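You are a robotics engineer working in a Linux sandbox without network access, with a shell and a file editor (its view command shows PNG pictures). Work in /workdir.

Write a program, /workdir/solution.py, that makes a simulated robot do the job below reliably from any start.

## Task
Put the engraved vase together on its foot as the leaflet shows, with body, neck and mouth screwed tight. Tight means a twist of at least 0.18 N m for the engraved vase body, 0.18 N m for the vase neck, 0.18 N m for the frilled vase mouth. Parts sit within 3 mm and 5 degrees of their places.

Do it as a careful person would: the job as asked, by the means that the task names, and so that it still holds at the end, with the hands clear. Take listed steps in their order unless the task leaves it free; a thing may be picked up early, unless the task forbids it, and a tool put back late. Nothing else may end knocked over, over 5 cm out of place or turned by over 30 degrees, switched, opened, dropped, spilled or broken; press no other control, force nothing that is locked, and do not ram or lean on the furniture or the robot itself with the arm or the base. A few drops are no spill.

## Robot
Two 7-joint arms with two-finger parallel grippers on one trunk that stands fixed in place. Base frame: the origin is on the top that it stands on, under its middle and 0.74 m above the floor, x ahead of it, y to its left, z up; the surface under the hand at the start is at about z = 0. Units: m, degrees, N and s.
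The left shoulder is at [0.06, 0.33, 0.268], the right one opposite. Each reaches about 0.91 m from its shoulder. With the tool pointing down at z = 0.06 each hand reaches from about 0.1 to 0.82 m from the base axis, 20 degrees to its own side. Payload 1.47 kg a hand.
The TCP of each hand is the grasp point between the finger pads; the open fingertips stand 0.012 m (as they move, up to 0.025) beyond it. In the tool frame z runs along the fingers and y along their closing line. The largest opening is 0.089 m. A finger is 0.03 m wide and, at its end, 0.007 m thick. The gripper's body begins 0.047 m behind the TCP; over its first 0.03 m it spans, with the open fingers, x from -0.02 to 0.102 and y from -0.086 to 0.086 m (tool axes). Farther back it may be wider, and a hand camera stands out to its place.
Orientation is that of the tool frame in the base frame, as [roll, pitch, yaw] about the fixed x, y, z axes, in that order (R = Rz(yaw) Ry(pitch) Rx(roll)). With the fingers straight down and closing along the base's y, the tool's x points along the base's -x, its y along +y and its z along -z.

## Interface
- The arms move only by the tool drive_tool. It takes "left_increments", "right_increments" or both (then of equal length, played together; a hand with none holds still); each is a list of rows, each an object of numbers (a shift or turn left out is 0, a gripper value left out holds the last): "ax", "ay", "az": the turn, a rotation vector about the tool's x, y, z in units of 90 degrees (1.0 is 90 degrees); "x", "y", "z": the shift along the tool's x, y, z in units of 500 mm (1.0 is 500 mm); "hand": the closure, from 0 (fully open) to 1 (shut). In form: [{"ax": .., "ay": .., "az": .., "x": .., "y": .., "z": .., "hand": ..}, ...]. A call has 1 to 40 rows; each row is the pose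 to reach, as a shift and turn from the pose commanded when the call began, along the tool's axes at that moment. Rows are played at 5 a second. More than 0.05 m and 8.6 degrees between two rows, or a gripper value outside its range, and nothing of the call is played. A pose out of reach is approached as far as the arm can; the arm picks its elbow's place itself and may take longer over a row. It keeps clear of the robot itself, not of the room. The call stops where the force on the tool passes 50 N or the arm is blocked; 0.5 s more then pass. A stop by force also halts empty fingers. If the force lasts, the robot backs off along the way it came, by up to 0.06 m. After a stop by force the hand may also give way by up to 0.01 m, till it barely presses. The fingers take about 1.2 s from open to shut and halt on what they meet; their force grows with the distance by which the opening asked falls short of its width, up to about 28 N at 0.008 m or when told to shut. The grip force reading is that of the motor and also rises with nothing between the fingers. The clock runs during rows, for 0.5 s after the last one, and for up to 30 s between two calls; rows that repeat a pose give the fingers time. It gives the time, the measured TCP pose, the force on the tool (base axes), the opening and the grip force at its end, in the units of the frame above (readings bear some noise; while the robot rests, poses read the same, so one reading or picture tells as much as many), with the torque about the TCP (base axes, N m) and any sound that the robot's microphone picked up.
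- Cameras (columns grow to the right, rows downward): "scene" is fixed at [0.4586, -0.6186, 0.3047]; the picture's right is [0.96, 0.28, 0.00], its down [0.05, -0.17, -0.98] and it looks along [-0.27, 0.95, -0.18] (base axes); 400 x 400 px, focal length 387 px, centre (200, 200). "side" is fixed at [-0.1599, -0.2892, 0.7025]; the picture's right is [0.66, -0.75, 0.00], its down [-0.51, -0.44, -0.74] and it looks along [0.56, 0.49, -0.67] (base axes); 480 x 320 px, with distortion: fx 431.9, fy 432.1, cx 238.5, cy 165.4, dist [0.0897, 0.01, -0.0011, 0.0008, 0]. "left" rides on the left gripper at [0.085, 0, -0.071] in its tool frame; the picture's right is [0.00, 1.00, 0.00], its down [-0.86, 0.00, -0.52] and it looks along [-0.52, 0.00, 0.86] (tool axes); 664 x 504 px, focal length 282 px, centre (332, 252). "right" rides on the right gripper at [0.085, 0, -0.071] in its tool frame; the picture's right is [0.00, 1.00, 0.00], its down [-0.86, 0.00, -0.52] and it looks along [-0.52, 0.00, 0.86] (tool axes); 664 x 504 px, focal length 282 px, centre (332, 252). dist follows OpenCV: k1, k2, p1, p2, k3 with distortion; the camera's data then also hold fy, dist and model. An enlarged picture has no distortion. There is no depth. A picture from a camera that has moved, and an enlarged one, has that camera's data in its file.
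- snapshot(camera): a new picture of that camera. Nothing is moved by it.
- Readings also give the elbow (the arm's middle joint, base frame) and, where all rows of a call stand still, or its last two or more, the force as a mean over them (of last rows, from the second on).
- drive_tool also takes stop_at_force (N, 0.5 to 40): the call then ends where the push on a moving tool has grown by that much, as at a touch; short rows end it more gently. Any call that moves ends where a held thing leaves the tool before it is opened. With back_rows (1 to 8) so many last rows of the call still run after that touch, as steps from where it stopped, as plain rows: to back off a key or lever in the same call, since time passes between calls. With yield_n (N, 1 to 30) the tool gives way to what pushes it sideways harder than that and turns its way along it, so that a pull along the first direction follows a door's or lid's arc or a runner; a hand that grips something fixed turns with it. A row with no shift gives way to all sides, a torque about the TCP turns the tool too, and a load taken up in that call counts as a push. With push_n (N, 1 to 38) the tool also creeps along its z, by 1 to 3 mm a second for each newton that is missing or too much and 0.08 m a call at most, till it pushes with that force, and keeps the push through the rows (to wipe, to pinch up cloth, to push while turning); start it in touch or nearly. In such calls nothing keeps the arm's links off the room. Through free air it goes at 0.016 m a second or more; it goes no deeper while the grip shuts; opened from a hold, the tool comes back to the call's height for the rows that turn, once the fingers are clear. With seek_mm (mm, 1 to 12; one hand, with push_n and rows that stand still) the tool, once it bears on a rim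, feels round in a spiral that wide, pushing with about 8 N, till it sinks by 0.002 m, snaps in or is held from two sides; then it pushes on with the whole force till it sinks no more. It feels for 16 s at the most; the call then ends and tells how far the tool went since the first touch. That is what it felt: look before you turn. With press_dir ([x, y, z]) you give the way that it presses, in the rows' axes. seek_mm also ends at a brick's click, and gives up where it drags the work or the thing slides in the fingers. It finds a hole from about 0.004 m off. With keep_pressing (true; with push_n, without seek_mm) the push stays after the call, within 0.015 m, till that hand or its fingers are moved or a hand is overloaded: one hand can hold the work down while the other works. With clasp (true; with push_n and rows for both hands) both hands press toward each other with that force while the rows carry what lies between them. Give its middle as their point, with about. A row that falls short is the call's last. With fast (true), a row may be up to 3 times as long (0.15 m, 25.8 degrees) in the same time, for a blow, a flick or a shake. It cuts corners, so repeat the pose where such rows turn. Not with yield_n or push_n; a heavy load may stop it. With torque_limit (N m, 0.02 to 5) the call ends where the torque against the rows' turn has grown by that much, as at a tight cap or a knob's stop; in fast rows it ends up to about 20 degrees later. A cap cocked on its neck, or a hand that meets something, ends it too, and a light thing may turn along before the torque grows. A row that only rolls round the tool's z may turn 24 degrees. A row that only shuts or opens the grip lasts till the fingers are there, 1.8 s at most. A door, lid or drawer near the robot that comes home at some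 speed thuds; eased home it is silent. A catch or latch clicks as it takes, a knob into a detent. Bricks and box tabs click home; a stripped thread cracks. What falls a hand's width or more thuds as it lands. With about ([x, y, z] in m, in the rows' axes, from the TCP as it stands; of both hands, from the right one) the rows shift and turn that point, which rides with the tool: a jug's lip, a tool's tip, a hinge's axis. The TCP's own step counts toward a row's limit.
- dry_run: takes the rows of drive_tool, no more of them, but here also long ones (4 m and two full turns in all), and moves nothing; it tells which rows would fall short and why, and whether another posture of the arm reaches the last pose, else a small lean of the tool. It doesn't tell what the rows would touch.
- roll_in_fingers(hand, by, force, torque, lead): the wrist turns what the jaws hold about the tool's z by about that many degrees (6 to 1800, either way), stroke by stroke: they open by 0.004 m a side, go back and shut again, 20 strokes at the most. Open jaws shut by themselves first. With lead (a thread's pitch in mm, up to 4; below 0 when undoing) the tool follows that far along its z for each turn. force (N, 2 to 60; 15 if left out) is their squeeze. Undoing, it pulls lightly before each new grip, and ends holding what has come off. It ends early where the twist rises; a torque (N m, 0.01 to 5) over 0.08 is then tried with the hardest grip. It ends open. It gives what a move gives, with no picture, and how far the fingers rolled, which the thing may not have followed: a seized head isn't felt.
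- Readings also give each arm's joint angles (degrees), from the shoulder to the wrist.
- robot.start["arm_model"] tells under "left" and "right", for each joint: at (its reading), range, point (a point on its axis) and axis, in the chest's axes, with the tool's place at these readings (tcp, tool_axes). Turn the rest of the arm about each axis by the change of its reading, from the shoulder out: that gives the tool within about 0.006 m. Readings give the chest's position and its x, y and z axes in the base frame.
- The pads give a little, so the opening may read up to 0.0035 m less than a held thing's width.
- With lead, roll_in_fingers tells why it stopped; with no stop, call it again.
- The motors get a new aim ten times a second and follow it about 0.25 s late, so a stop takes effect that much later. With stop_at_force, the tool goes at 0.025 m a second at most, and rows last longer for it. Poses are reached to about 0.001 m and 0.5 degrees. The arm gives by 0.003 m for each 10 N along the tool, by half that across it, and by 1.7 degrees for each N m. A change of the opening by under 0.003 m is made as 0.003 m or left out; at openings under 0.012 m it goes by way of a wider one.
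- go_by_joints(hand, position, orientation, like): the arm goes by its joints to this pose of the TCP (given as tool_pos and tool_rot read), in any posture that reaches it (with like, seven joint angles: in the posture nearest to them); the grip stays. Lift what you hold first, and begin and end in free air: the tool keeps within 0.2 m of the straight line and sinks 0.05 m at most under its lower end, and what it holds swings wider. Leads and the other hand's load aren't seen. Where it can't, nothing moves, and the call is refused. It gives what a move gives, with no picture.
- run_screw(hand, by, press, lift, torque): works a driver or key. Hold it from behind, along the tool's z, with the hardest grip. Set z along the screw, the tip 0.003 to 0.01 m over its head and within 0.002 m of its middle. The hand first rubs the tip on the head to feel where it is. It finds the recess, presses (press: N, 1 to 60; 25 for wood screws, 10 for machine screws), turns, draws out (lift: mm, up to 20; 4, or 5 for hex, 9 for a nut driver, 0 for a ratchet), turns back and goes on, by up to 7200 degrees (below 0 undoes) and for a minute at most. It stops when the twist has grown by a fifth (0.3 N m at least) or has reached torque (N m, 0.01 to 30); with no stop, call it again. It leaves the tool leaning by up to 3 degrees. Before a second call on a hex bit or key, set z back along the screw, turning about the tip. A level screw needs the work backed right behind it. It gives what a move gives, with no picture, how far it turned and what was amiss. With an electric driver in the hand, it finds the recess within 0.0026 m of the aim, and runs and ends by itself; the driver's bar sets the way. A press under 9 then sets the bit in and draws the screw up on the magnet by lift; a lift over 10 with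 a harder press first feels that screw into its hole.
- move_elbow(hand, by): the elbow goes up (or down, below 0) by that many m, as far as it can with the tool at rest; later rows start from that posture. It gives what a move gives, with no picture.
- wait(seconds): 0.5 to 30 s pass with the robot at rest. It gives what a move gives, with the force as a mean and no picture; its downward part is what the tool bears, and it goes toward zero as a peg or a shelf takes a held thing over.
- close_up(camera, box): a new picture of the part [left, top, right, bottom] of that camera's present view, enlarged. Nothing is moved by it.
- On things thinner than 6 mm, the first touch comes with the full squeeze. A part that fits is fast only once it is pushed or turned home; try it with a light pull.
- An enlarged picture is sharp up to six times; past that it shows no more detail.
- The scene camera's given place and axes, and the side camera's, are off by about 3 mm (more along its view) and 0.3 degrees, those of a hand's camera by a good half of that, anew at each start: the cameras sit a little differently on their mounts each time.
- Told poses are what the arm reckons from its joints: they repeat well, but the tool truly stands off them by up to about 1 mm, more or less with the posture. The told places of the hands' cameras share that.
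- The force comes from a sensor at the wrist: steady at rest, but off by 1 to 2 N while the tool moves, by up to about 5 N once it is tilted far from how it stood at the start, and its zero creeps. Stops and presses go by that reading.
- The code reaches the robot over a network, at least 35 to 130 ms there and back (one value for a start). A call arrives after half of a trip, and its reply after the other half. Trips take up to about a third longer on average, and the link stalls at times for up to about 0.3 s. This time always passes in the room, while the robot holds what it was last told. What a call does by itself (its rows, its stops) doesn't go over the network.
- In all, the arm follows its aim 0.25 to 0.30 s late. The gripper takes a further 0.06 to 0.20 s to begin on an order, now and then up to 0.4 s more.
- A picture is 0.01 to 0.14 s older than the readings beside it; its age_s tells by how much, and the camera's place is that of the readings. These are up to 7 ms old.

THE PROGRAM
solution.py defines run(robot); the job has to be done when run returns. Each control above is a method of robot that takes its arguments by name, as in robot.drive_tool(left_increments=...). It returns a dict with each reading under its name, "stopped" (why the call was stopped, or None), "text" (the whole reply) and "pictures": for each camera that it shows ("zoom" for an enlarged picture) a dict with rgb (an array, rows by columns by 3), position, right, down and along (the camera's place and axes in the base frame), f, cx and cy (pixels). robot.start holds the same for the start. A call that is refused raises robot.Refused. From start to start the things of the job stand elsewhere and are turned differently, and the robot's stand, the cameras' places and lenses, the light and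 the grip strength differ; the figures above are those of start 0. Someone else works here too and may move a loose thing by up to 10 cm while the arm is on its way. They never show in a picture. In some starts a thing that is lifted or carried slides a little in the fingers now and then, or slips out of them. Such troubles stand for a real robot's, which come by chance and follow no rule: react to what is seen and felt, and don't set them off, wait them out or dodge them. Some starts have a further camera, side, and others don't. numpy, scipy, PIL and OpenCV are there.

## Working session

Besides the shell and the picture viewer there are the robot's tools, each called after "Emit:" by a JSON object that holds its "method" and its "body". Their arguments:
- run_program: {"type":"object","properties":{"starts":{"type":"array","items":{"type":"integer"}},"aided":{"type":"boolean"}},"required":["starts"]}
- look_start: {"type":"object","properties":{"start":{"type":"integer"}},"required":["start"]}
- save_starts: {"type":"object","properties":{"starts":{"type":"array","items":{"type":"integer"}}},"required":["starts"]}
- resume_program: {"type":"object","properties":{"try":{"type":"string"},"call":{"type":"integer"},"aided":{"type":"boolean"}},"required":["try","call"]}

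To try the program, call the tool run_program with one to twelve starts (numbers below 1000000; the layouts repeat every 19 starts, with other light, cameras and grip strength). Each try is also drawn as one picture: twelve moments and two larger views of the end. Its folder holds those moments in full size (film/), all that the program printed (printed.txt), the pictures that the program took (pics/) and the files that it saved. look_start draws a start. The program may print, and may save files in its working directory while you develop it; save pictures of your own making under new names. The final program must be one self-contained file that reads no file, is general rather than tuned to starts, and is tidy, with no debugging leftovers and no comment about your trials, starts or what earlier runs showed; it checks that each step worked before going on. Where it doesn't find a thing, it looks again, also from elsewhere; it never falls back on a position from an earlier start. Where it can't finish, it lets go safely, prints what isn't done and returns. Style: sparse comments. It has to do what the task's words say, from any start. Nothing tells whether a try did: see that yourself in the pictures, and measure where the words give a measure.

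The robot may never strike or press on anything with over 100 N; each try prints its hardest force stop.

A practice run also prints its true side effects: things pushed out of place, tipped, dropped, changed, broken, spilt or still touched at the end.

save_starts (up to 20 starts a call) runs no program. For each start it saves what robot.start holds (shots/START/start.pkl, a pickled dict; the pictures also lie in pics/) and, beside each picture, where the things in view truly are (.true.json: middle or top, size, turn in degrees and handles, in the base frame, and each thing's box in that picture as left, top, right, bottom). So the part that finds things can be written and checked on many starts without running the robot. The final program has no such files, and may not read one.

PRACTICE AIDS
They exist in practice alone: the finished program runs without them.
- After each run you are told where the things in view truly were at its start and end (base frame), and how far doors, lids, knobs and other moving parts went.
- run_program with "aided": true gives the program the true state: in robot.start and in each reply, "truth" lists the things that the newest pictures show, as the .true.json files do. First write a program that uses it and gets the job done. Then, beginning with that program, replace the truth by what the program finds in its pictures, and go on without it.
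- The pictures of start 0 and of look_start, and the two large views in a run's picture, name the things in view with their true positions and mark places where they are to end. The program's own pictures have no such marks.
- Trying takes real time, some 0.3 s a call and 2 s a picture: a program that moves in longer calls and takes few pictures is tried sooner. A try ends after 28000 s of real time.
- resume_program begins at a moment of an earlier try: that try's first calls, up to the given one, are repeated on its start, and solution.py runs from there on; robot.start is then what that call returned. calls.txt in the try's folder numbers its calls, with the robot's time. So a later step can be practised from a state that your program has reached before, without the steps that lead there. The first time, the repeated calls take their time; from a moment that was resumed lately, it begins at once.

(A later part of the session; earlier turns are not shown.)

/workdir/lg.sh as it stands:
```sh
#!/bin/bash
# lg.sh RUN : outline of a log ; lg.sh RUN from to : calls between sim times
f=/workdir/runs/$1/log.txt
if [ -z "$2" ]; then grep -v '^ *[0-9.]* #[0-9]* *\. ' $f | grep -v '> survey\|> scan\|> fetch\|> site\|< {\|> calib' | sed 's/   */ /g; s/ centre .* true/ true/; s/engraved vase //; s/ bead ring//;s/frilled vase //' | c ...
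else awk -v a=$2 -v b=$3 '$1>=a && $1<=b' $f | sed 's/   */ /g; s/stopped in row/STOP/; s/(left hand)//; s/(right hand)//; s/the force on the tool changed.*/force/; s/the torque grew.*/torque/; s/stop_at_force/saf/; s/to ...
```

```bash
cd /workdir && W=260 ./lg.sh 021_start12 203 262; echo; W=260 ./lg.sh 021_start13 240 262
```

```text
 203.5 #134 . r n3 d=[ 0. -0. -80.] az=0.0 -> [403. 323.5 108.7] [178.7,43.9,-91.9] j7=140 F=[0.2,0.3,0.5] T=[-0.1,0.04,0.02] w=69.4 g=0.1 
 203.5 #134 > pick left engraved vase body 
 204.8 #135 . l n1 d=[0. 0. 0.] az=0.0 w=79 -> [306.1 680.4 267.9] [180.0,-15.0,55.1] j7=-1 F=[0.1,-0.2,0.3] T=[0.02,0.03,0.0] w=79.9 g=0.0 
 207.3 #136 . r go_by -> [491.7 21.1 134. ] [-165.6,14.0,-41.8] j7=70 F=[0.3,0.3,0.5] T=[-0.07,0.04,0.01] w=69.4 g=0.1 
 209.5 #137 . r go_by -> [ 384.2 -239.6 150.4] [-168.5,14.7,-6.7] j7=1 F=[0.6,0.1,0.6] T=[-0.03,0.07,0.01] w=69.4 g=0.0 
 210.6 #138 . r go_by -> [ 417.3 -469.3 200.8] [-174.3,-0.4,-31.6] j7=1 F=[0.0,0.3,0.2] T=[-0.06,0.02,-0.01] w=69.4 g=0.1 
 211.8 #139 . r go_by -> [ 304.8 -683.5 268.6] [-179.7,-14.9,-55.1] j7=-0 F=[-0.3,0.2,0.1] T=[-0.03,-0.02,-0.02] w=69.4 g=0.0 
 216.2 #140 . l go_by -> [373.8 517. 654.6] [135.2,-61.5,71.7] j7=130 F=[-0.2,-0.3,0.0] T=[0.01,0.0,0.03] w=79.9 g=0.1 
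 218.0 #141 . l go_by -> [488.5 493.8 741.4] [54.4,-70.3,141.7] j7=137 F=[-0.3,-0.4,0.3] T=[-0.03,0.04,0.03] w=79.9 g=0.0 
 220.9 #142 . l go_by -> [587.9 353.4 536.4] [149.1,-66.3,21.2] j7=36 F=[-0.2,-0.1,0.1] T=[0.0,0.01,0.03] w=79.9 g=0.1 
 223.4 #143 . l go_by -> [405.3 389. 189.2] [179.9,0.1,20.1] j7=-10 F=[0.0,-0.3,0.2] T=[0.03,0.01,0.01] w=79.9 g=0.0 
 223.4 #144 [13] look_at engraved vase body ([404.6 389.5 -0.2] [ 0.003 -0.001 1. ]) [0.6] centre [404.8 389.4 77.8] true ([0.405,0.39,0.078],-78.0,0) 
 225.4 #145 . l n1 d=[-0.3 -0.6 20.9] az=0.1 w=79 -> [404.7 390.4 167.8] [179.9,0.0,20.1] j7=-10 F=[-0.1,-0.3,0.4] T=[0.04,-0.01,0.0] w=79.9 g=0.1 
 228.6 #146 . l n13 d=[-0.3 0.9 49.5] az=0.0 {'saf': 5} -> [404.2 389.3 118. ] [179.9,0.1,20.1] j7=-10 F=[0.0,-0.3,0.2] T=[0.04,0.0,0.0] w=79.9 g=0.0 
 230.1 #147 . l n1 d=[0. 0. 0.] az=0.0 w=45 -> [404.3 389.4 118.2] [179.9,0.1,20.1] j7=-10 F=[-0.2,0.0,0.6] T=[0.02,0.0,0.01] w=56.8 g=23.8 
 230.9 #148 . l n1 d=[ -0. 0. -20.] az=0.0 -> [404.3 389.5 138. ] [179.9,0.1,20.1] j7=-10 F=[0.0,-0.5,-1.9] T=[0.05,0.0,0.01] w=56.8 g=24.0 
 231.9 #149 . l n2 d=[ -0. 0. -40.] az=0.0 -> [404.1 389.4 178.3] [179.9,0.1,20.1] j7=-10 F=[-0.1,-0.4,-2.0] T=[0.05,-0.01,0.0] w=56.8 g=23.8 
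 231.9 #150 [14] look_in_hand engraved vase body ([403.3 393.7 59.1] [ 0.006 -0.043 0.999]) [0.72,0.74,0.73,0.74,0.74,0.72,0.5,0.5,0.42,0.36,0.34] centre [403.8 390.3 137. ] true ([0.404,0.391,0.137],-78.0,2) in hand ([ 0.2 -5.2 119. ] [-0.01 0.043 -0.999])
 236.7 #151 . l go_by -> [199.6 45.6 206.6] [179.8,0.1,56.1] j7=-120 F=[-0.1,-0.3,-1.9] T=[0.02,-0.01,-0.01] w=56.8 g=23.1 
 236.7 #151 > lower_on_stud left
 238.4 #152 . l n5 d=[0. 0. 0.] az=99.6 -> [199.4 45.9 206. ] [-179.9,0.0,-43.3] j7=-29 F=[-0.1,-0.3,-1.9] T=[0.03,0.0,-0.01] w=56.8 g=24.1 
 240.3 #154 . l n6 d=[0. 0. 0.] az=-100.8 -> [199.2 45.4 206. ] [-179.9,0.0,57.2] j7=-120 F=[0.0,-0.3,-2.1] T=[0.02,0.01,0.0] w=56.8 g=24.1 
 240.3 #155 [15] look_down vase ([201.1 45.7 0.8] [0.007 0.017 1. ]) [0.5,0.5,0.5] centre [201.2 46. 19.8] true ([0.2,0.045,0.019],77.0,0) 
 240.3 #156 [16] look_in_hand engraved vase body ([193.1 50. 86.4] [ 0.054 -0.052 0.997]) [0.61,0.69,0.66,0.5,0.69,0.62,0.51,0.46,0.42,0.39,0.37,0.69] centre [197.3 45.9 164.1] true ([0.197,0.046,0.165],-41.0,4) in hand ([ 0.1 -8.5 120.3] [-0.015 0.072 -0.997]
 244.8 #157 . l n2 d=[ 3.7 1.2 33.4] az=0.0 -> [202.6 48. 172.9] [175.9,1.0,57.2] j7=-121 F=[0.0,-0.3,-2.2] T=[0.05,0.0,0.0] w=56.8 g=23.9 
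 245.6 #158 . l n1 d=[-0.1 -1.1 10.3] az=0.0 -> [201.8 48.1 162.9] [175.9,1.0,57.1] j7=-121 F=[-0.1,-0.4,-1.9] T=[0.05,-0.01,0.0] w=56.8 g=24.1 
 249.1 #159 . l n16 d=[ 0.3 -0.7 15.7] az=0.0 {'saf': 4} -> [202. 48. 151.9] [175.9,1.0,57.2] j7=-121 F=[-0.5,-1.1,-2.2] T=[0.06,0.0,0.01] w=56.8 g=23.5 STOP 15 : force
 250.3 #160 . l n5 d=[ 0.1 -0.1 4.8] az=0.0 {'saf': 4} -> [202.7 47.5 151.9] [176.2,1.0,57.2] j7=-121 F=[-0.3,-0.7,-2.7] T=[0.0,-0.02,-0.01] w=56.8 g=23.6 STOP 3 : force
 250.3 #161 CALL_tool raised drive_tool was refused: row 1 steps farther than a row can; nothing moved
 250.3 #161 !! put_on NoWay('drive_tool was refused: row 1 steps farther than a row can; nothing moved') 
 250.3 #161 > recover engraved vase body_tool was refused: row 1 steps farther than a row can; 
 251.6 #162 . l n1 d=[0. 0. 0.] az=0.0 w=79 -> [202.6 47.6 151.9] [175.7,0.8,57.2] j7=-121 F=[-0.1,-0.2,0.1] T=[0.03,-0.02,0.01] w=79.2 g=0.1 
 252.7 #163 . l n2 d=[ -0. -0. -60.] az=0.0 -> [199. 51.4 211.6] [175.7,0.9,57.1] j7=-120 F=[-0.3,-0.1,0.0] T=[0.02,-0.04,0.0] w=79.2 g=0.1 
 252.7 #163 > survey 
 255.0 #164 . l go_by -> [339.9 100.5 440. ] [180.0,-8.0,0.1] j7=-43 F=[-0.2,-0.6,0.3] T=[0.06,-0.01,0.0] w=79.2 g=0.0 
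 255.0 #165 > scan left 
 255.0 #168 < {'vase shoul': [321.5,-177.2],'reeded bea': [439.3,229.1],'frilled va': [435.1,95.9],'small bead': [336.9,5.5],'vase neck': [245.9,-58.7]} [ 0.52 -0.072 0. ]
 261.9 #169 . l go_by -> [339.9 379.9 440. ] [179.9,-8.1,-0.2] j7=-1 F=[-0.1,-0.5,0.2] T=[0.07,-0.01,0.02] w=79.2 g=0.0 
 261.9 #170 > scan left 
 261.9 #172 < {} [ 0.52 -0.072 0. ]

 243.2 #154 . r go_by -> [ 138.7 -118.2 206.4] [180.0,-0.2,-50.4] j7=107 F=[-0.3,0.2,-2.0] T=[-0.01,-0.03,0.01] w=56.7 g=25.6 
 243.2 #154 > lower_on_stud right
 245.3 #155 . r n7 d=[0. 0. 0.] az=-127.2 -> [ 139. -118.8 205.9] [179.9,0.0,76.6] j7=3 F=[-0.2,-0.2,-1.8] T=[0.04,-0.03,0.01] w=56.7 g=25.8 
 247.6 #157 . r n7 d=[0. 0. 0.] az=-133.3 -> [ 139.1 -118.3 206.4] [-179.8,-0.2,-150.0] j7=-105 F=[-0.3,-0.2,-1.9] T=[0.05,-0.03,0.01] w=56.7 g=25.7 
 247.6 #158 [16] look_down vase ([ 139.4 -118.3 0.7] [0.004 0.008 1. ]) [0.51,0.49,0.51] centre [ 139.5 -118.2 19.7] true ([0.138,-0.118,0.019],-26.0,0) 
 247.6 #159 [17] look_in_hand engraved vase body ([ 144.2 -125.9 85.6] [-0.017 0.071 0.997]) [0.51,0.79,0.38,0.53,0.79,0.79,0.5,0.49,0.2,0.19,0.2,0.79] centre [ 142.8 -120.4 163.4] true ([0.142,-0.12,0.164],60.0,4) in hand ([ -1.4 -8.7 121.1] [-0.018 0.066 -0.
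 252.4 #160 . r n2 d=[ 2.9 0.8 33.1] az=-0.0 -> [ 135.8 -119.2 173.3] [175.8,1.3,-149.9] j7=-106 F=[-0.2,-0.2,-1.7] T=[0.03,-0.02,0.01] w=56.7 g=26.0 
 253.2 #161 . r n1 d=[-0. -0.9 9.9] az=0.1 -> [ 136.1 -120. 162.6] [176.3,1.1,-149.8] j7=-106 F=[-0.1,-0.1,-1.8] T=[0.03,-0.01,0.0] w=56.7 g=25.8 
 256.4 #162 . r n15 d=[-0.1 -0.3 14.7] az=0.0 {'saf': 4} -> [ 136.2 -119.6 152.5] [176.3,1.1,-149.9] j7=-106 F=[-0.8,-1.0,-0.7] T=[0.03,-0.01,0.01] w=56.7 g=26.5 STOP 12 : force
 257.7 #163 . r n5 d=[-0. 0. 4.6] az=0.0 {'saf': 4} -> [ 136.1 -118.8 152.6] [176.5,1.1,-149.9] j7=-105 F=[0.0,-0.4,-2.5] T=[0.05,-0.05,0.0] w=56.7 g=26.1 STOP 3 : force
 257.7 #164 CALL_tool raised drive_tool was refused: row 1 steps farther than a row can; nothing moved
 257.7 #164 !! put_on NoWay('drive_tool was refused: row 1 steps farther than a row can; nothing moved') 
 257.7 #164 > recover engraved vase body_tool was refused: row 1 steps farther than a row can; 
 259.1 #165 . r n1 d=[0. 0. 0.] az=0.0 w=79 -> [ 136.1 -118.7 152.6] [176.5,1.1,-149.9] j7=-105 F=[-0.2,-0.1,0.4] T=[0.02,-0.04,0.0] w=79.0 g=0.1 
 260.2 #166 . r n2 d=[ 0. 0. -60.] az=0.0 -> [ 137. -123.1 212.2] [176.4,1.2,-149.9] j7=-106 F=[-0.4,-0.1,0.1] T=[0.03,-0.04,0.0] w=79.0 g=0.1 
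 260.2 #166 > survey 
```

```bash
cd /workdir && W=150 ./lg.sh 021_start7 | awk '$1>560' | head -60; echo; W=150 ./lg.sh 021_start9 | awk '$1>640' | head -40
```

```text
 591.0 #480 < screw_home 0.245
 596.5 #486 [21] look_down body ([307.6 341.6 26.3] [ 0. -0.001 1. ]) [0.62, 0.62, 0.62] true ([0.307, 0.341, 0.105], -135.0, 0) 
 596.5 #486 > put_on vase shoulder
 596.5 #486 > pick left vase shoulder 
 601.4 #489 [22] look_at vase shoulder ([373.9 13.6 0.1] [-0.001 -0.001 1. ]) [0.73] true ([0.373, 0.013, 0.013], -116.0, 0) 
 602.5 #491 [23] look_at vase shoulder ([373.9 13.5 0.4] [-0.001 -0. 1. ]) [0.72] true ([0.373, 0.013, 0.013], -116.0, 0) 
 610.2 #497 [24] look_in_hand vase shoulder ([373.3 14.2 60.5] [-0.016 0.002 1. ]) [0.8, 0.81, 0.81, 0.81, 0.81, 0.81, 0.8, 0.13, 0.06, 0.08, 0.08] tr
 613.4 #498 > lower_on_stud left
 616.9 #502 [25] look_down vase ([307.9 341.2 -0.8] [-0.001 0.001 1. ]) [0.57, 0.57, 0.57] true ([0.307, 0.341, 0.019], 145.0, 0) 
 616.9 #503 [26] look_in_hand vase shoulder ([308.2 341.2 233.6] [ 0.011 -0.013 1. ]) [0.79, 0.8, 0.8, 0.8, 0.8, 0.8, 0.8, 0.2, 0.1, 0.1, 0.09] true (
 638.2 #513 [27] look_down vase shoulder ([307.9 341.4 137.1] [-0.003 0.005 1. ]) [0.65, 0.65, 0.65] true ([0.307, 0.341, 0.15], 1.0, 0) 
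 638.2 #513 > put_on reeded
 638.2 #513 > pick left reeded 
 643.7 #517 [28] look_at reeded ([424.8 413.5 0. ] [0. 0.001 1. ]) [0.84] true ([0.424, 0.413, 0.005], -61.0, 0) 
 651.5 #523 [29] look_in_hand reeded ([424.2 413.7 56.8] [ 0.017 -0.03 0.999]) [0.34, 0.71, 0.71, 0.69, 0.71, 0.71, 0.72, 0.72, 0.4, 0.16, 0.12, 0.7, 
 656.3 #525 > lower_on_stud left
 659.7 #529 [30] look_down vase ([307.8 341.5 -1.2] [0. 0.002 1. ]) [0.62, 0.62, 0.62] true ([0.307, 0.341, 0.019], 145.0, 0) 
 659.7 #530 [31] look_in_hand reeded ([308.8 341.5 229.9] [0.005 0. 1. ]) [0.69, 0.89, 0.89, 0.89, 0.89, 0.89, 0.89, 0.23, 0.15, 0.14, 0.12, 0.89] tru
 680.7 #541 [32] look_down reeded ([307.9 342.2 161.7] [0.001 0.003 1. ]) [0.53, 0.77, 0.66] true ([0.307, 0.342, 0.167], 8.0, 0) 
 680.7 #541 > put_on vase neck
 680.7 #541 > shift vase neck 
 680.7 #541 > pick right vase neck 
 695.3 #547 [33] look_at vase neck ([243.6 -71. 17.2] [ 0.672 0.722 -0.166]) [0.86] true ([0.26, -0.054, 0.013], 47.0, 100) 
 703.1 #553 [34] look_in_hand vase neck ([259.3 -55.2 65.7] [ 0.671 0.724 -0.161]) [0.76, 0.8, 0.8, 0.8, 0.8, 0.8, 0.18, 0.18, 0.18, 0.19, 0.18] true 
 703.1 #553 > put_down right 
 709.1 #556 [35] look_in_hand vase neck ([254.7 -1.4 35.6] [-0.001 0.01 1. ]) [0.88, 0.89, 0.89] true ([0.255, -0.001, 0.06], 99.0, 0) in hand ([-14.8
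 719.8 #562 > pick left vase neck 
 733.4 #570 [36] look_at vase neck ([255.2 -60. 0.6] [ 0. -0. 1.]) [0.85] true ([0.255, -0.06, 0.025], 99.0, 0) 
 741.5 #576 [37] look_in_hand vase neck ([254.3 -59.8 60.2] [ 0.001 -0.002 1. ]) [0.93, 0.94, 0.94] true ([0.254, -0.06, 0.085], 99.0, 0) in hand ([-0
 745.8 #578 > lower_on_stud left
 750.0 #582 [38] look_down vase ([307.7 341.4 -1.6] [-0. 0.001 1. ]) [0.56, 0.56, 0.56] true ([0.307, 0.341, 0.019], 145.0, 0) 
 750.0 #583 [39] look_in_hand vase neck ([308.5 342.4 229.8] [-0.004 0.002 1. ]) [0.5, 0.6, 0.9, 0.3, 0.6, 0.9, 0.9, 0.9, 0.51, 0.41, 0.28, 0.9] true 
 772.6 #594 [40] look_down vase neck ([309.3 341.7 173.6] [-0.001 -0. 1. ]) [0.84, 0.84, 0.84] true ([0.309, 0.341, 0.198], 49.0, 0) 
 772.6 #594 > tighten vase neck
 780.4 #600 [41] look_down vase neck ([309.2 341.9 173.9] [-0.001 0. 1. ]) [0.81, 0.81, 0.81] true ([0.309, 0.341, 0.198], 49.0, 0) 
 797.0 #608 [42] hold_body vase ([308.6 341.9 -1. ] [-0. -0. 1.]) [0.64] true ([0.309, 0.341, 0.019], 139.0, 0) 
 800.5 #612 [43] look_down vase neck ([309.4 341.9 173.7] [-0. 0. 1.]) [0.79, 0.79, 0.79] true ([0.309, 0.342, 0.198], 48.0, 0) 
 800.5 #612 > screw_home left vase neck ([309.4 341.9 173.7] [-0. 0. 1.])
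 851.7 #641 > draw_tight left 3.4722222222222224e-06 0.0
 878.8 #670 < screw_home 0.36
 887.3 #678 [44] look_down vase neck ([309.8 342.3 171.2] [-0. 0. 1.]) [0.85, 0.85, 0.85] true ([0.309, 0.342, 0.195], -68.0, 0) 
 887.3 #678 > put_on small
 887.3 #678 > pick left small 
 900.0 #686 [45] look_at small ([367.3 181.2 -0.3] [-0.002 -0.001 1. ]) [0.86] true ([0.367, 0.181, 0.006], -104.0, 0) 
 907.7 #692 [46] look_in_hand small ([367.2 181.6 60.9] [-0.007 0. 1. ]) [0.81, 0.82, 0.82] true ([0.367, 0.181, 0.067], -104.0, 0) in hand ([-0.4 0.3
 911.1 #694 > lower_on_stud left
 914.5 #698 [47] look_down vase ([310. 342. -1.5] [-0.001 0.001 1. ]) [0.66, 0.66, 0.66] true ([0.309, 0.342, 0.019], 138.0, 0) 
 914.5 #699 [48] look_in_hand small ([310.5 342.2 271.8] [ 0.001 -0.005 1. ]) [0.79, 0.8, 0.8, 0.8, 0.8, 0.8, 0.8, 0.27, 0.15, 0.15, 0.15] true ([0.31
 934.9 #709 [49] look_down small ([309.9 342.8 197.9] [-0.001 -0.002 1. ]) [0.77, 0.77, 0.77] true ([0.31, 0.343, 0.203], -6.0, 0) 
 934.9 #709 > put_on mouth
 934.9 #709 > shift mouth 
 934.9 #709 > pick left mouth 
 941.8 #713 [50] look_at mouth ([444. 322.7 0.1] [ 0.003 -0.005 1. ]) [0.42] true ([0.443, 0.322, 0.02], -104.0, 0) 
 943.0 #715 [51] look_at mouth ([443.9 322.7 0.1] [ 0.004 -0.005 1. ]) [0.43] true ([0.443, 0.322, 0.02], -104.0, 0) 
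 950.8 #721 [52] look_in_hand mouth ([450.5 328.4 57.1] [-0.011 -0.01 1. ]) [0.4, 0.44, 0.44, 0.45, 0.44, 0.41, 0.19, 0.15, 0.09, 0.09, 0.07, 0.45] tr
 950.8 #721 > put_down left 
 953.7 #723 [53] look_in_hand mouth ([439.8 194.8 67.3] [-0.003 0.003 1. ]) [0.42, 0.41, 0.41, 0.38, 0.41, 0.39, 0.19, 0.15, 0.1, 0.08, 0.08] true ([0
 965.5 #729 > pick left mouth 
 967.7 #732 [54] look_at mouth ([422.3 195.2 -0.1] [0.002 0.008 1. ]) [0.47] true ([0.421, 0.195, 0.02], -143.0, 0) 
 968.8 #734 [55] look_at mouth ([422.2 195.3 -0.1] [0.001 0.008 1. ]) [0.48] true ([0.421, 0.195, 0.02], -143.0, 0) 

 665.1 #438 < screw_home 0.275
 672.6 #446 [45] look_down vase neck ([478.8 239.9 170.7] [0.001 0. 1. ]) [0.75, 0.77, 0.77] true ([0.48, 0.24, 0.195], -48.0, 0) 
 672.6 #446 > put_on small
 672.6 #446 > pick left small 
 686.6 #453 [46] look_at small ([237.3 2.4 -0.2] [-0.001 -0. 1. ]) [0.73] true ([0.238, 0.002, 0.006], -8.0, 0) 
 694.1 #459 [47] look_in_hand small ([237.8 3.1 60.3] [-0.002 -0. 1. ]) [0.79, 0.79, 0.79, 0.79, 0.79, 0.79, 0.79, 0.79, 0.13, 0.2, 0.22] true ([0.238
 697.3 #460 > lower_on_stud left
 701.2 #464 [48] look_down vase ([478.6 239.7 -1.2] [0.001 0. 1. ]) [0.59, 0.59, 0.59] true ([0.48, 0.24, 0.019], -163.0, 0) 
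 701.2 #465 [49] look_in_hand small ([478.3 240.6 271.3] [0.007 0.002 1. ]) [0.79, 0.79, 0.79, 0.79, 0.79, 0.79, 0.79, 0.15, 0.19, 0.27, 0.25] true ([
 722.5 #475 [50] look_down small ([477.7 240.1 198.8] [ 0.002 -0.002 1. ]) [0.33, 0.38, 0.36] true ([0.479, 0.239, 0.203], 129.0, 0) 
 722.5 #475 > put_on mouth
 722.5 #475 > pick left mouth 
 729.1 #479 [51] look_at mouth ([214. 154.2 1.3] [-0. -0. 1.]) [0.46] true ([0.213, 0.153, 0.02], -7.0, 0) 
 736.6 #485 [52] look_in_hand mouth ([212.2 154.6 59.1] [-0.001 -0.001 1. ]) [0.38, 0.41, 0.39, 0.41, 0.41, 0.38, 0.38, 0.2, 0.13, 0.14, 0.13, 0.38, 0
 740.3 #486 > lower_on_stud left
 744.0 #490 [53] look_down vase ([479.8 240.5 -0. ] [-0.005 -0.005 1. ]) [0.47, 0.47, 0.47] true ([0.48, 0.24, 0.019], -163.0, 0) 
 744.0 #491 [54] look_in_hand mouth ([478.7 238.8 270.3] [-0.003 -0.006 1. ]) [0.35, 0.38, 0.38, 0.39, 0.38, 0.38, 0.38, 0.24, 0.14, 0.13, 0.14, 0.38,
 760.3 #499 [55] look_down vase ([477. 241.7 -0.7] [0.007 0.007 1. ]) [0.36, 0.34, 0.32] true ([0.479, 0.24, 0.019], -163.0, 0) 
 760.3 #500 [56] look_in_hand mouth ([478.7 239.6 268.9] [-0.015 0.01 1. ]) [0.38, 0.38, 0.39, 0.38, 0.38, 0.38, 0.38, 0.26, 0.13, 0.11, 0.15, 0.39, 0
 771.9 #505 [57] look_in_hand mouth ([477.9 242.9 218.5] [-0.018 0.006 1. ]) [0.38, 0.39, 0.39, 0.32, 0.39, 0.39, 0.31, 0.25, 0.19, 0.17, 0.18, 0.33, 
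 778.1 #510 [58] look_down vase ([479.1 239.8 -1.7] [-0.002 0.002 1. ]) [0.47, 0.47, 0.47] true ([0.479, 0.24, 0.019], -163.0, 0) 
 778.1 #511 [59] look_in_hand mouth ([478.3 242. 269.5] [-0.013 0.009 1. ]) [0.38, 0.38, 0.38, 0.38, 0.38, 0.38, 0.38, 0.17, 0.14, 0.15, 0.15, 0.39, 0
 795.5 #520 [60] look_down vase ([495.4 246.3 0.4] [-0. 0. 1.]) [0.08, 0.08, 0.08] true ([0.447, 0.277, 0.029], -139.0, 90) 
 795.5 #520 !! lower_on_stud VaseGone('the vase is not where it was') 
 795.5 #520 > recover mouth the vase is not where it was
 795.5 #520 > lay_aside left
 795.5 #520 > put_down left 
 804.8 #523 [61] look_in_hand mouth ([403.6 58.1 69.2] [-0.011 0. 1. ]) [0.41, 0.42, 0.42, 0.42, 0.42, 0.42, 0.4, 0.21, 0.17, 0.12, 0.14] true ([0.405
 869.8 #576 > put_on mouth
 869.8 #576 > pick left mouth 
 884.1 #583 [62] look_at mouth ([404.3 60.2 -0.1] [0.008 0.006 1. ]) [0.43] true ([0.405, 0.06, 0.02], 22.0, 0) 
 892.0 #589 [63] look_in_hand mouth ([403.6 61.2 58.4] [-0.003 0.005 1. ]) [0.37, 0.4, 0.39, 0.41, 0.4, 0.4, 0.38, 0.37, 0.18, 0.18, 0.14, 0.39, 0.35,
 898.1 #591 > lower_on_stud left
 903.0 #595 [64] look_down vase ([494.2 252.6 0.1] [0.003 0.001 1. ]) [0.09, 0.07, 0.08] true ([0.447, 0.277, 0.029], -139.0, 90) 
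 903.0 #595 !! lower_on_stud VaseGone('the vase is not where it was') 
 903.0 #595 > recover mouth the vase is not where it was
 903.0 #595 > lay_aside left
 903.0 #595 > put_down left 
 910.8 #598 [65] look_in_hand mouth ([404.4 61.2 70. ] [ 0.001 -0.001 1. ]) [0.42, 0.42, 0.39, 0.4, 0.42, 0.41, 0.41, 0.21, 0.13, 0.13, 0.13] true ([0
 977.9 #648 > put_on mouth
```

```bash
cd /workdir && W=230 ./lg.sh 021_start9 722 796; echo; W=230 ./lg.sh 021_start7 968 1005
```

```text
 722.5 #474 . l n6 d=[0. 0. 0.] az=-109.4 -> [478.7 238.5 267. ] [179.5,0.2,117.7] j7=-129 F=[-0.1,-1.2,0.2] T=[0.18,-0.02,-0.02] w=54.7 g=0.1 ['stops so far: 2,the hardest at 70 N']
 722.5 #475 [50] look_down small bead ring ([477.7 240.1 198.8] [ 0.002 -0.002 1. ]) [0.33,0.38,0.36] centre [477.8 240.1 204.3] true ([0.479,0.239,0.203],129.0,0) 
 722.5 #475 > put_on frilled vase mouth
 722.5 #475 > fetch frilled vase mouth 
 722.5 #475 > pick left frilled vase mouth 
 724.3 #476 . l n1 d=[0. 0. 0.] az=0.0 w=80 -> [478.7 238.5 266.8] [179.5,0.2,117.5] j7=-129 F=[0.0,-1.0,0.1] T=[0.16,0.0,-0.02] w=80.9 g=0.1 ['stops so far: 2,the hardest at 70 N']
 726.5 #477 . l go_by -> [421.2 83.7 258.4] [-175.3,7.5,75.7] j7=-101 F=[-0.2,-0.8,0.0] T=[0.12,-0.02,-0.03] w=80.9 g=0.0 ['stops so far: 2,the hardest at 70 N']
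 729.1 #478 . l go_by -> [213.2 152.7 117. ] [179.8,0.0,-0.2] j7=-49 F=[0.3,-1.2,-0.3] T=[0.17,0.04,-0.02] w=80.9 g=0.1 ['stops so far: 2,the hardest at 70 N']
 729.1 #479 [51] look_at frilled vase mouth ([214. 154.2 1.3] [-0. -0. 1.]) [0.46] centre [214. 154.2 21.3] true ([0.213,0.153,0.02],-7.0,0) 
 730.2 #480 . l n1 d=[ 0.8 -1.5 19.9] az=-0.2 w=80 -> [214. 154.5 97.6] [-179.5,0.1,0.3] j7=-50 F=[0.1,-0.8,-0.1] T=[0.12,0.02,-0.01] w=80.9 g=0.1 ['stops so far: 2,the hardest at 70 N']
 733.4 #481 . l n13 d=[ 0.1 0.8 50.5] az=0.0 {'saf': 5} -> [214.7 153.7 47.4] [-179.5,0.0,0.3] j7=-50 F=[0.5,-1.1,0.1] T=[0.15,0.07,0.0] w=80.9 g=0.1 ['stops so far: 2,the hardest at 70 N']
 734.8 #482 . l n1 d=[0. 0. 0.] az=0.0 w=46 -> [214.6 153.8 47.2] [-179.5,0.0,0.3] j7=-50 F=[0.1,-1.3,0.1] T=[0.13,0.03,-0.01] w=57.6 g=26.8 ['stops so far: 2,the hardest at 70 N']
 735.6 #483 . l n1 d=[ -0. -0.2 -20. ] az=0.0 -> [214.8 153.9 67.2] [-179.6,0.0,0.3] j7=-49 F=[0.6,-0.9,-0.6] T=[0.13,0.09,-0.01] w=57.6 g=26.9 ['stops so far: 2,the hardest at 70 N']
 736.6 #484 . l n2 d=[ 0. 0. -40.] az=0.0 -> [214.3 154.3 107.1] [-179.5,0.0,0.3] j7=-49 F=[0.3,-0.5,-0.9] T=[0.09,0.06,-0.02] w=57.6 g=27.3 ['stops so far: 2,the hardest at 70 N']
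 736.6 #485 [52] look_in_hand frilled vase mouth ([212.2 154.6 59.1] [-0.001 -0.001 1. ]) [0.38,0.41,0.39,0.41,0.41,0.38,0.38,0.2,0.13,0.14,0.13,0.38,0.41,0.27,0.22,0.16,0.19] centre [212.2 154.6 79.1] true ([0.213,0.154,0.081],-7
 740.3 #486 . l go_by -> [478.3 239.7 319.3] [-180.0,-0.1,107.7] j7=-120 F=[-0.1,-1.1,-1.2] T=[0.16,-0.01,-0.02] w=57.6 g=25.9 ['stops so far: 2,the hardest at 70 N']
 740.3 #486 > lower_on_stud left
 742.1 #487 . l n6 d=[0. 0. 0.] az=100.3 -> [477.8 240.1 318.7] [-179.8,0.0,7.6] j7=-21 F=[-0.2,-0.5,-1.3] T=[0.1,0.0,-0.01] w=57.6 g=27.0 ['stops so far: 2,the hardest at 70 N']
 744.0 #489 . l n6 d=[0. 0. 0.] az=-108.8 -> [477.9 239.8 318.7] [-179.9,-0.1,116.3] j7=-128 F=[0.2,-0.6,-0.6] T=[0.1,0.06,-0.01] w=57.6 g=26.6 ['stops so far: 2,the hardest at 70 N']
 744.0 #490 [53] look_down vase ([479.8 240.5 -0. ] [-0.005 -0.005 1. ]) [0.47,0.47,0.47] centre [479.2 239.9 110.9] true ([0.48,0.24,0.019],-163.0,0) 
 744.0 #491 [54] look_in_hand frilled vase mouth ([478.7 238.8 270.3] [-0.003 -0.006 1. ]) [0.35,0.38,0.38,0.39,0.38,0.38,0.38,0.24,0.14,0.13,0.14,0.38,0.4,0.26,0.2,0.16,0.2,0.4] centre [478.6 238.7 290.3] true ([0.479,0.239,0.292
 750.6 #492 . l n2 d=[ 1. 0.2 33.9] az=0.0 -> [477.6 240.6 285. ] [-179.5,0.5,116.2] j7=-128 F=[0.4,-0.8,-0.6] T=[0.11,0.07,-0.01] w=57.6 g=27.1 ['stops so far: 2,the hardest at 70 N']
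 751.4 #493 . l n1 d=[ 0.3 0.1 10.2] az=-0.1 -> [477.1 241.3 274.7] [-179.9,-0.2,116.2] j7=-128 F=[0.4,-0.7,-0.4] T=[0.11,0.06,0.0] w=57.6 g=27.2 ['stops so far: 2,the hardest at 70 N']
 755.4 #494 . l n17 d=[-0.7 0.2 16.2] az=0.0 {'saf': 4} -> [478.5 240.6 259.5] [-179.7,-0.2,116.2] j7=-128 F=[1.3,-0.6,2.2] T=[0.06,0.13,-0.01] w=57.6 g=26.5 ['stops so far: 2,the hardest at 70 N']
 756.5 #495 . l n2 d=[ 0.2 -0.3 -59.2] az=0.0 -> [477.7 240.8 317.9] [-179.9,-0.1,116.2] j7=-128 F=[0.1,-0.9,-0.5] T=[0.13,0.02,-0.02] w=57.6 g=26.6 ['stops so far: 2,the hardest at 70 N']
 758.3 #496 . l n6 d=[0. 0. 0.] az=108.1 -> [477.4 240.8 318.8] [-179.9,0.2,8.6] j7=-22 F=[0.2,-0.8,-0.7] T=[0.13,0.03,-0.01] w=57.6 g=27.2 ['stops so far: 2,the hardest at 70 N']
 760.3 #498 . l n6 d=[0. 0. 0.] az=-108.5 -> [478.4 240.8 318.2] [-179.6,-0.1,116.9] j7=-128 F=[0.1,-0.5,-0.9] T=[0.07,0.02,-0.01] w=57.6 g=26.6 ['stops so far: 2,the hardest at 70 N']
 760.3 #499 [55] look_down vase ([477. 241.7 -0.7] [0.007 0.007 1. ]) [0.36,0.34,0.32] centre [477.8 242.4 110.2] true ([0.479,0.24,0.019],-163.0,0) 
 760.3 #500 [56] look_in_hand frilled vase mouth ([478.7 239.6 268.9] [-0.015 0.01 1. ]) [0.38,0.38,0.39,0.38,0.38,0.38,0.38,0.26,0.13,0.11,0.15,0.39,0.38,0.29,0.21,0.26,0.2] centre [478.4 239.8 288.9] true ([0.479,0.24,0.291],109
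 766.9 #501 . l n2 d=[ 3.4 1.1 33.2] az=-0.0 -> [477. 244.6 285.1] [-179.7,-0.1,116.8] j7=-128 F=[0.3,-0.9,-0.2] T=[0.13,0.05,-0.01] w=57.6 g=26.6 ['stops so far: 2,the hardest at 70 N']
 767.7 #502 . l n1 d=[-0.5 0.4 10.1] az=-0.1 -> [477.5 244.2 274.3] [-179.6,-0.2,116.8] j7=-128 F=[0.0,-1.0,-0.5] T=[0.15,0.0,-0.01] w=57.6 g=26.8 ['stops so far: 2,the hardest at 70 N']
 770.6 #503 . l n16 d=[ 0. 0.2 15.6] az=0.0 {'saf': 4} -> [477.5 244.1 267.2] [-179.6,-0.1,116.8] j7=-128 F=[0.4,-0.5,0.5] T=[0.07,0.08,-0.01] w=57.6 g=26.9 STOP 11 : force
 771.9 #504 . l n9 d=[0.1 0.2 8.5] az=0.0 {'saf': 4} -> [477.5 244.1 267.2] [-179.6,-0.1,116.8] j7=-128 F=[0.5,-0.6,0.7] T=[0.09,0.08,-0.01] w=57.6 g=27.0 STOP 4 : force
 771.9 #505 [57] look_in_hand frilled vase mouth ([477.9 242.9 218.5] [-0.018 0.006 1. ]) [0.38,0.39,0.39,0.32,0.39,0.39,0.31,0.25,0.19,0.17,0.18,0.33,0.32,0.28,0.29,0.14,0.23] centre [477.5 243.1 238.5] true ([0.478,0.243,0.24],1
 774.4 #506 . l n2 d=[ 0.1 -0.4 -51. ] az=0.0 -> [477.8 243.6 317.9] [-179.5,-0.6,116.7] j7=-128 F=[0.4,-0.8,-0.7] T=[0.12,0.06,-0.01] w=57.6 g=26.5 ['stops so far: 2,the hardest at 70 N']
 776.2 #507 . l n6 d=[0. 0. 0.] az=108.0 -> [478. 243.4 317.7] [-179.7,0.6,9.0] j7=-21 F=[0.1,-1.1,-0.6] T=[0.15,0.02,-0.02] w=57.6 g=27.3 ['stops so far: 2,the hardest at 70 N']
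 778.1 #509 . l n6 d=[0. 0. 0.] az=-108.8 -> [477.8 243.1 318.4] [-179.6,-0.3,117.7] j7=-129 F=[0.5,-0.7,-0.7] T=[0.11,0.08,-0.01] w=57.6 g=26.9 ['stops so far: 2,the hardest at 70 N']
 778.1 #510 [58] look_down vase ([479.1 239.8 -1.7] [-0.002 0.002 1. ]) [0.47,0.47,0.47] centre [478.9 240. 109.2] true ([0.479,0.24,0.019],-163.0,0) 
 778.1 #511 [59] look_in_hand frilled vase mouth ([478.3 242. 269.5] [-0.013 0.009 1. ]) [0.38,0.38,0.38,0.38,0.38,0.38,0.38,0.17,0.14,0.15,0.15,0.39,0.38,0.3,0.22,0.19,0.21] centre [478.1 242.2 289.5] true ([0.479,0.243,0.291],11
 784.7 #512 . l n2 d=[-2.3 -0.3 33.5] az=-0.0 -> [478.1 241.3 284.1] [-179.1,-1.3,117.5] j7=-129 F=[0.6,-0.5,-0.4] T=[0.07,0.09,-0.02] w=57.6 g=26.9 ['stops so far: 2,the hardest at 70 N']
 785.5 #513 . l n1 d=[-0.6 0.2 9.2] az=-0.2 -> [478.7 241.3 275.5] [-178.8,-0.6,118.0] j7=-129 F=[0.0,-0.7,-0.5] T=[0.1,0.01,-0.01] w=57.6 g=26.6 ['stops so far: 2,the hardest at 70 N']
 789.5 #514 . l n17 d=[-0.3 -0.1 16.9] az=0.0 {'saf': 4} -> [478.4 240.9 260.3] [-178.9,-0.7,118.0] j7=-129 F=[1.7,-0.6,0.3] T=[0.17,0.02,0.0] w=57.6 g=27.1 STOP 17 : force
 790.5 #515 . l n2 d=[ 0.1 -0. 1.7] az=0.0 {'saf': 4} -> [478.6 240.9 260.3] [-178.8,-0.7,118.0] j7=-129 F=[0.8,-0.3,2.6] T=[0.15,0.05,-0.01] w=57.6 g=27.1 ['stops so far: 2,the hardest at 70 N']
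 791.7 #516 . l n2 d=[ 0.7 -1.2 -58.1] az=0.0 -> [477.8 241.2 317.1] [-178.7,-0.7,118.0] j7=-129 F=[0.5,-0.5,-1.0] T=[0.08,0.08,0.0] w=57.6 g=27.1 ['stops so far: 2,the hardest at 70 N']
 793.5 #517 . l n6 d=[0. 0. 0.] az=109.0 -> [477.9 241. 317.1] [-179.7,1.3,9.0] j7=-21 F=[0.9,-0.7,-0.3] T=[0.09,0.13,-0.02] w=57.6 g=27.4 ['heard: thud','stops so far: 2,the hardest at 70 N']
 795.5 #519 . l n6 d=[0. 0. 0.] az=-109.1 -> [477.6 240.9 316.9] [-179.1,-0.6,118.0] j7=-129 F=[0.2,-0.7,-0.3] T=[0.1,0.04,-0.02] w=57.6 g=26.6 ['stops so far: 2,the hardest at 70 N']
 795.5 #520 [60] look_down vase ([495.4 246.3 0.4] [-0. 0. 1.]) [0.08,0.08,0.08] centre [495.3 246.3 111.3] true ([0.447,0.277,0.029],-139.0,90) 
 795.5 #520 !! lower_on_stud VaseGone('the vase is not where it was') 
 795.5 #520 > recover frilled vase mouth the vase is not where it was
 795.5 #520 > lay_aside left
 795.5 #520 > put_down left 

 968.8 #733 . l n1 d=[ 2.2 -0.9 0.6] az=-0.1 -> [422.1 195.2 116.8] [-180.0,0.0,-19.9] j7=-0 F=[0.0,-0.2,0.3] T=[0.01,0.0,0.0] w=79.9 g=0.0 
 968.8 #734 [55] look_at frilled vase mouth ([422.2 195.3 -0.1] [0.001 0.008 1. ]) [0.48] centre [422.2 195.4 19.9] true ([0.421,0.195,0.02],-143.0,0) 
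 969.9 #735 . l n1 d=[ 0. -0.2 19.7] az=0.1 w=80 -> [422.2 194.9 96.8] [-180.0,0.1,-19.9] j7=-0 F=[0.3,-0.3,0.1] T=[0.04,0.05,0.01] w=79.9 g=0.1 
 973.2 #736 . l n13 d=[-0.1 -0.5 49.7] az=0.0 {'saf': 5} -> [422.6 195.2 47.5] [-180.0,0.0,-19.9] j7=-1 F=[0.1,-0.2,0.0] T=[0.01,0.02,0.0] w=79.9 g=0.0 
 974.6 #737 . l n1 d=[0. 0. 0.] az=0.0 w=46 -> [422.6 195.2 47.5] [-180.0,0.0,-19.9] j7=-1 F=[0.1,-0.1,0.3] T=[0.02,0.03,0.0] w=58.1 g=27.6 
 975.5 #738 . l n1 d=[ 0. -0. -20.] az=0.0 -> [421.3 195.6 67.2] [-180.0,0.0,-20.0] j7=-1 F=[0.0,-0.4,-0.6] T=[0.05,0.01,0.01] w=58.1 g=27.9 
 976.5 #739 . l n2 d=[ 0. -0. -40.] az=0.0 -> [422.1 195.9 107.4] [-180.0,0.0,-19.9] j7=-0 F=[0.0,-0.5,-0.8] T=[0.07,0.0,0.0] w=58.1 g=28.1 
 976.5 #740 [56] look_in_hand frilled vase mouth ([420.9 196.7 58.1] [-0.003 0.004 1. ]) [0.37,0.36,0.36,0.37,0.36,0.39,0.4,0.17,0.09,0.09,0.09,0.35,0.42,0.36,0.18,0.19,0.17,0.42] centre [420.9 196.8 78.1] true ([0.421,0.196,0.08]
 980.8 #741 . l go_by -> [309.7 343.1 319.1] [180.0,-0.2,-116.9] j7=106 F=[-0.3,-0.4,-0.5] T=[0.04,-0.04,0.0] w=58.1 g=27.6 
 980.8 #741 > lower_on_stud left
 982.8 #742 . l n7 d=[0. 0. 0.] az=-125.5 -> [310.2 342.7 318.8] [179.9,0.0,8.2] j7=2 F=[0.1,-0.1,-0.3] T=[0.0,0.02,0.0] w=58.1 g=28.3 
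 985.0 #744 . l n7 d=[0. 0. 0.] az=-131.9 -> [310. 342.6 318.6] [179.8,-0.1,140.1] j7=-106 F=[-0.2,-0.4,-0.5] T=[0.04,-0.03,0.01] w=58.1 g=27.7 
 985.0 #745 [57] look_down vase ([309.6 341.6 -2.1] [0.001 0.006 1. ]) [0.51,0.51,0.51] centre [309.7 342.3 108.8] true ([0.309,0.342,0.019],138.0,0) 
 985.0 #746 [58] look_in_hand frilled vase mouth ([311.7 342.1 269.1] [ 0.003 -0.007 1. ]) [0.41,0.41,0.41,0.41,0.41,0.39,0.39,0.39,0.12,0.09,0.09] centre [311.8 342. 289.1] true ([0.311,0.342,0.291],16.0,0) in hand ([-1.9 0.3 49.
 991.0 #747 . l n2 d=[ 2.4 -0.2 33.8] az=-0.0 -> [308.2 344.1 284.4] [-179.8,0.3,140.2] j7=-105 F=[-0.1,-0.3,-0.8] T=[0.03,0.0,0.0] w=58.1 g=28.1 
 991.9 #748 . l n1 d=[ 0.2 -0.1 9.6] az=0.1 -> [308. 344.2 275.3] [-179.8,0.3,140.1] j7=-104 F=[0.1,-0.2,-0.4] T=[0.03,0.03,0.0] w=58.1 g=27.9 
 996.2 #749 . l n17 d=[-0. 0. 16.7] az=0.0 {'saf': 4} -> [307.8 343.7 260.2] [-179.8,0.3,140.1] j7=-104 F=[0.3,-1.3,0.2] T=[0.09,-0.02,0.0] w=58.1 g=27.7 STOP 17 : force
 997.2 #750 . l n2 d=[0.1 0.5 1.6] az=0.0 {'saf': 4} -> [307.7 344.4 260.3] [-179.7,0.4,140.1] j7=-104 F=[0.2,-2.0,2.7] T=[0.03,-0.01,0.0] w=58.1 g=27.9 
 998.4 #751 . l n2 d=[ -0.4 -0.3 -58.3] az=0.0 -> [307.6 345. 317.2] [-179.6,0.3,140.3] j7=-105 F=[-0.4,0.0,-1.3] T=[0.01,-0.04,0.0] w=58.1 g=27.8 
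 1000.0 #752 . l n5 d=[0. 0. 0.] az=85.2 -> [308.1 344.8 316.7] [179.7,0.3,55.2] j7=-37 F=[0.0,-0.2,-1.1] T=[0.03,0.0,0.0] w=58.1 g=28.0 ['heard: thud']
 1001.9 #754 . l n5 d=[0. 0. 0.] az=-92.8 -> [307.9 344. 316.6] [-180.0,0.2,147.6] j7=-111 F=[-0.4,-0.2,-0.8] T=[0.01,-0.05,0.0] w=58.1 g=27.9 
 1001.9 #755 [59] look_down vase ([290.1 338.2 0.6] [ 0.003 -0. 1. ]) [0.04,0.03,0.03] centre [290.4 338.2 111.5] true ([0.27,0.309,0.029],131.0,90) 
 1001.9 #755 !! lower_on_stud VaseGone('the vase is not where it was') 
 1001.9 #755 > recover frilled vase mouth the vase is not where it was
 1001.9 #755 > lay_aside left
 1001.9 #755 > put_down left 
```

```bash
cd /workdir && W=170 ./lg.sh 021_start11 | head -24; W=170 ./lg.sh 021_start14 | head -40
```

```text
 0.0 #0 > look_round vase foot
 39.9 #15 [1] look_at wide ([ 421. -150.5 -0.2] [-0.001 -0.001 1. ]) [0.83] true ([0.421, -0.151, 0.006], -121.0, 0) 
 55.6 #33 [2] look_at small ([400.9 -25.7 -0.4] [-0.001 -0.001 1. ]) [0.84] true ([0.401, -0.026, 0.006], 127.0, 0) 
 68.9 #48 < [ 0.4 0.4 -0.5] [ 0.07 0.04 -0.02]
 80.0 #55 !! look_at Trouble('the wide is not where it was') 
 80.0 #55 [3] look_at wide ([ 424.4 -137.4 0. ] [-0. -0. 1.]) [0.02] true ([0.414, -0.214, 0.006], -121.0, 0) 
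 80.0 #55 < [0. 0. 0.] [0. 0. 0.]
 80.0 #55 > recover vase foot the wide is not where it was
 88.9 #63 > look_round vase foot
 88.9 #63 < [ 0.4 0.4 -0.5] [ 0.07 0.04 -0.02]
 100.8 #69 [4] look_at wide ([ 413.5 -214.4 -1.1] [-0.001 0.001 1. ]) [0.84] true ([0.414, -0.214, 0.006], -121.0, 0) 
 116.0 #83 < [-0.6 0.4 -1. ] [0.17 0.06 0.09]
 116.0 #83 > put_on wide
 116.0 #83 > pick right wide 
 120.8 #86 [5] look_at wide ([ 413.5 -215.3 -0.3] [ 0. -0.001 1. ]) [0.85] true ([0.414, -0.214, 0.006], -121.0, 0) 
 128.3 #92 [6] look_in_hand wide ([ 413.8 -215.1 60.5] [ 0.001 -0.001 1. ]) [0.91, 0.91, 0.91] true ([0.414, -0.214, 0.066], -121.0, 0) in hand ([ 1.1 -0.7 25.2] [ 0.002 
 130.6 #93 > lower_on_stud right
 134.1 #97 [7] look_down vase foot ([237.1 135.8 -0.2] [0.003 0.001 1. ]) [0.57, 0.57, 0.57] true ([0.237, 0.137, 0.019], 81.0, 0) 
 134.1 #98 [8] look_in_hand wide ([237.4 136.2 88.3] [-0.004 0.004 1. ]) [0.87, 0.87, 0.87] true ([0.237, 0.137, 0.094], -4.0, 0) in hand ([ 1. -0.8 25.3] [ 0.001 0.007 -
 151.0 #108 [9] look_down wide ([237.4 135.6 15.9] [ 0.003 -0. 1. ]) [0.68, 0.68, 0.68] true ([0.238, 0.137, 0.022], -4.0, 0) 
 151.0 #108 > put_on body
 151.0 #108 > shift body 
 151.0 #108 > pick left body 
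 167.0 #115 [10] look_at body ([360. 446.3 17.7] [-0.995 -0.04 0.096]) [0.72] true ([0.281, 0.443, 0.025], 2.0, 85) 
 0.0 #0 > look_round vase foot
 45.6 #17 [1] look_at reeded ([417.8 180.3 1.7] [-0. 0.001 1. ]) [0.9] true ([0.417, 0.181, 0.005], -140.0, 0) 
 58.2 #31 < [-1.2 -2.1 0.7] [-0.06 -0.01 0.05]
 70.8 #39 [2] look_at reeded ([418.8 183.4 -2. ] [ 0.001 -0. 1. ]) [0.83] true ([0.417, 0.181, 0.005], -140.0, 0) 
 86.3 #54 < [ 1.8 1.7 -2.5] [0.3 0.14 0.06]
 86.3 #54 > put_on wide
 86.3 #54 > pick left wide 
 102.2 #62 [3] look_at wide ([ 286.2 -128.1 0.5] [ 0. -0.001 1. ]) [0.75] true ([0.287, -0.128, 0.006], -101.0, 0) 
 104.0 #64 [4] look_at wide ([ 285.9 -128. 0.4] [ 0. -0.001 1. ]) [0.74] true ([0.287, -0.128, 0.006], -101.0, 0) 
 111.5 #70 [5] look_in_hand wide ([ 285.3 -128.6 60.9] [0.002 0.004 1. ]) [0.84, 0.84, 0.84] true ([0.286, -0.129, 0.066], -101.0, 0) in hand ([ 2.6 0.2 24.8] [-0.004 -0.
 116.0 #72 > lower_on_stud left
 119.5 #76 [6] look_down vase foot ([418.2 276.3 -0.2] [-0.002 -0.006 1. ]) [0.48, 0.48, 0.48] true ([0.419, 0.276, 0.019], 94.0, 0) 
 119.5 #77 [7] look_in_hand wide ([414.3 275.9 87.9] [ 0.003 -0.006 1. ]) [0.82, 0.82, 0.82] true ([0.415, 0.276, 0.094], 78.0, 0) in hand ([ 2.7 0.2 24.7] [-0.007 -0.003
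 136.6 #87 [8] look_down wide ([417.7 275.8 16.8] [-0.002 -0. 1. ]) [0.54, 0.54, 0.54] true ([0.419, 0.275, 0.022], 78.0, 0) 
 136.6 #87 > put_on body
 136.6 #87 > shift body 
 136.6 #87 > pick right body 
 151.0 #93 !! pick Trouble('the right arm stopped on its way: stopped (right hand): the force on the tool passed its limit at 77 N (the readings are from after the stop);
 151.0 #93 > recover body the right arm stopped on its way: stopped (right hand): the 
 159.9 #99 > put_on body
 159.9 #99 > shift body 
 159.9 #99 > pick right body 
 179.0 #108 [9] look_at body ([442.2 389.1 16.2] [-0.995 0.017 0.103]) [0.74] true ([0.366, 0.389, 0.025], -2.0, 85) 
 181.2 #110 [10] look_at body ([444.5 388.3 17.1] [-0.995 0.019 0.101]) [0.75] true ([0.366, 0.389, 0.025], -2.0, 85) 
 182.6 #112 [11] look_at body ([444.9 388.1 17.1] [-0.995 0.02 0.1 ]) [0.76] true ([0.366, 0.389, 0.025], -2.0, 85) 
 188.2 #115 !! pick Trouble('the fingers met something on their way to the body') 
 188.2 #115 > recover body the fingers met something on their way to the engraved vase 
 198.8 #125 > put_on body
 198.8 #125 > shift body 
 198.8 #125 > pick left body 
 215.7 #130 [12] look_at body ([443.6 387.7 17.8] [-0.995 0.022 0.097]) [0.78] true ([0.366, 0.389, 0.025], -2.0, 85) 
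 217.1 #132 [13] look_at body ([443.4 387.3 17.4] [-0.995 0.022 0.097]) [0.77] true ([0.366, 0.389, 0.025], -2.0, 85) 
 222.9 #135 !! pick Trouble('the fingers met something on their way to the body') 
 222.9 #135 > recover body the fingers met something on their way to the engraved vase 
 229.6 #140 > put_on body
 229.6 #140 > shift body 
 229.6 #140 > pick left body 
 236.7 #144 [14] look_at body ([443.6 387.3 17.7] [-0.995 0.023 0.097]) [0.78] true ([0.366, 0.389, 0.025], -2.0, 85) 
 242.6 #147 !! pick Trouble('the fingers met something on their way to the body') 
 242.6 #147 > recover body the fingers met something on their way to the engraved vase 
```

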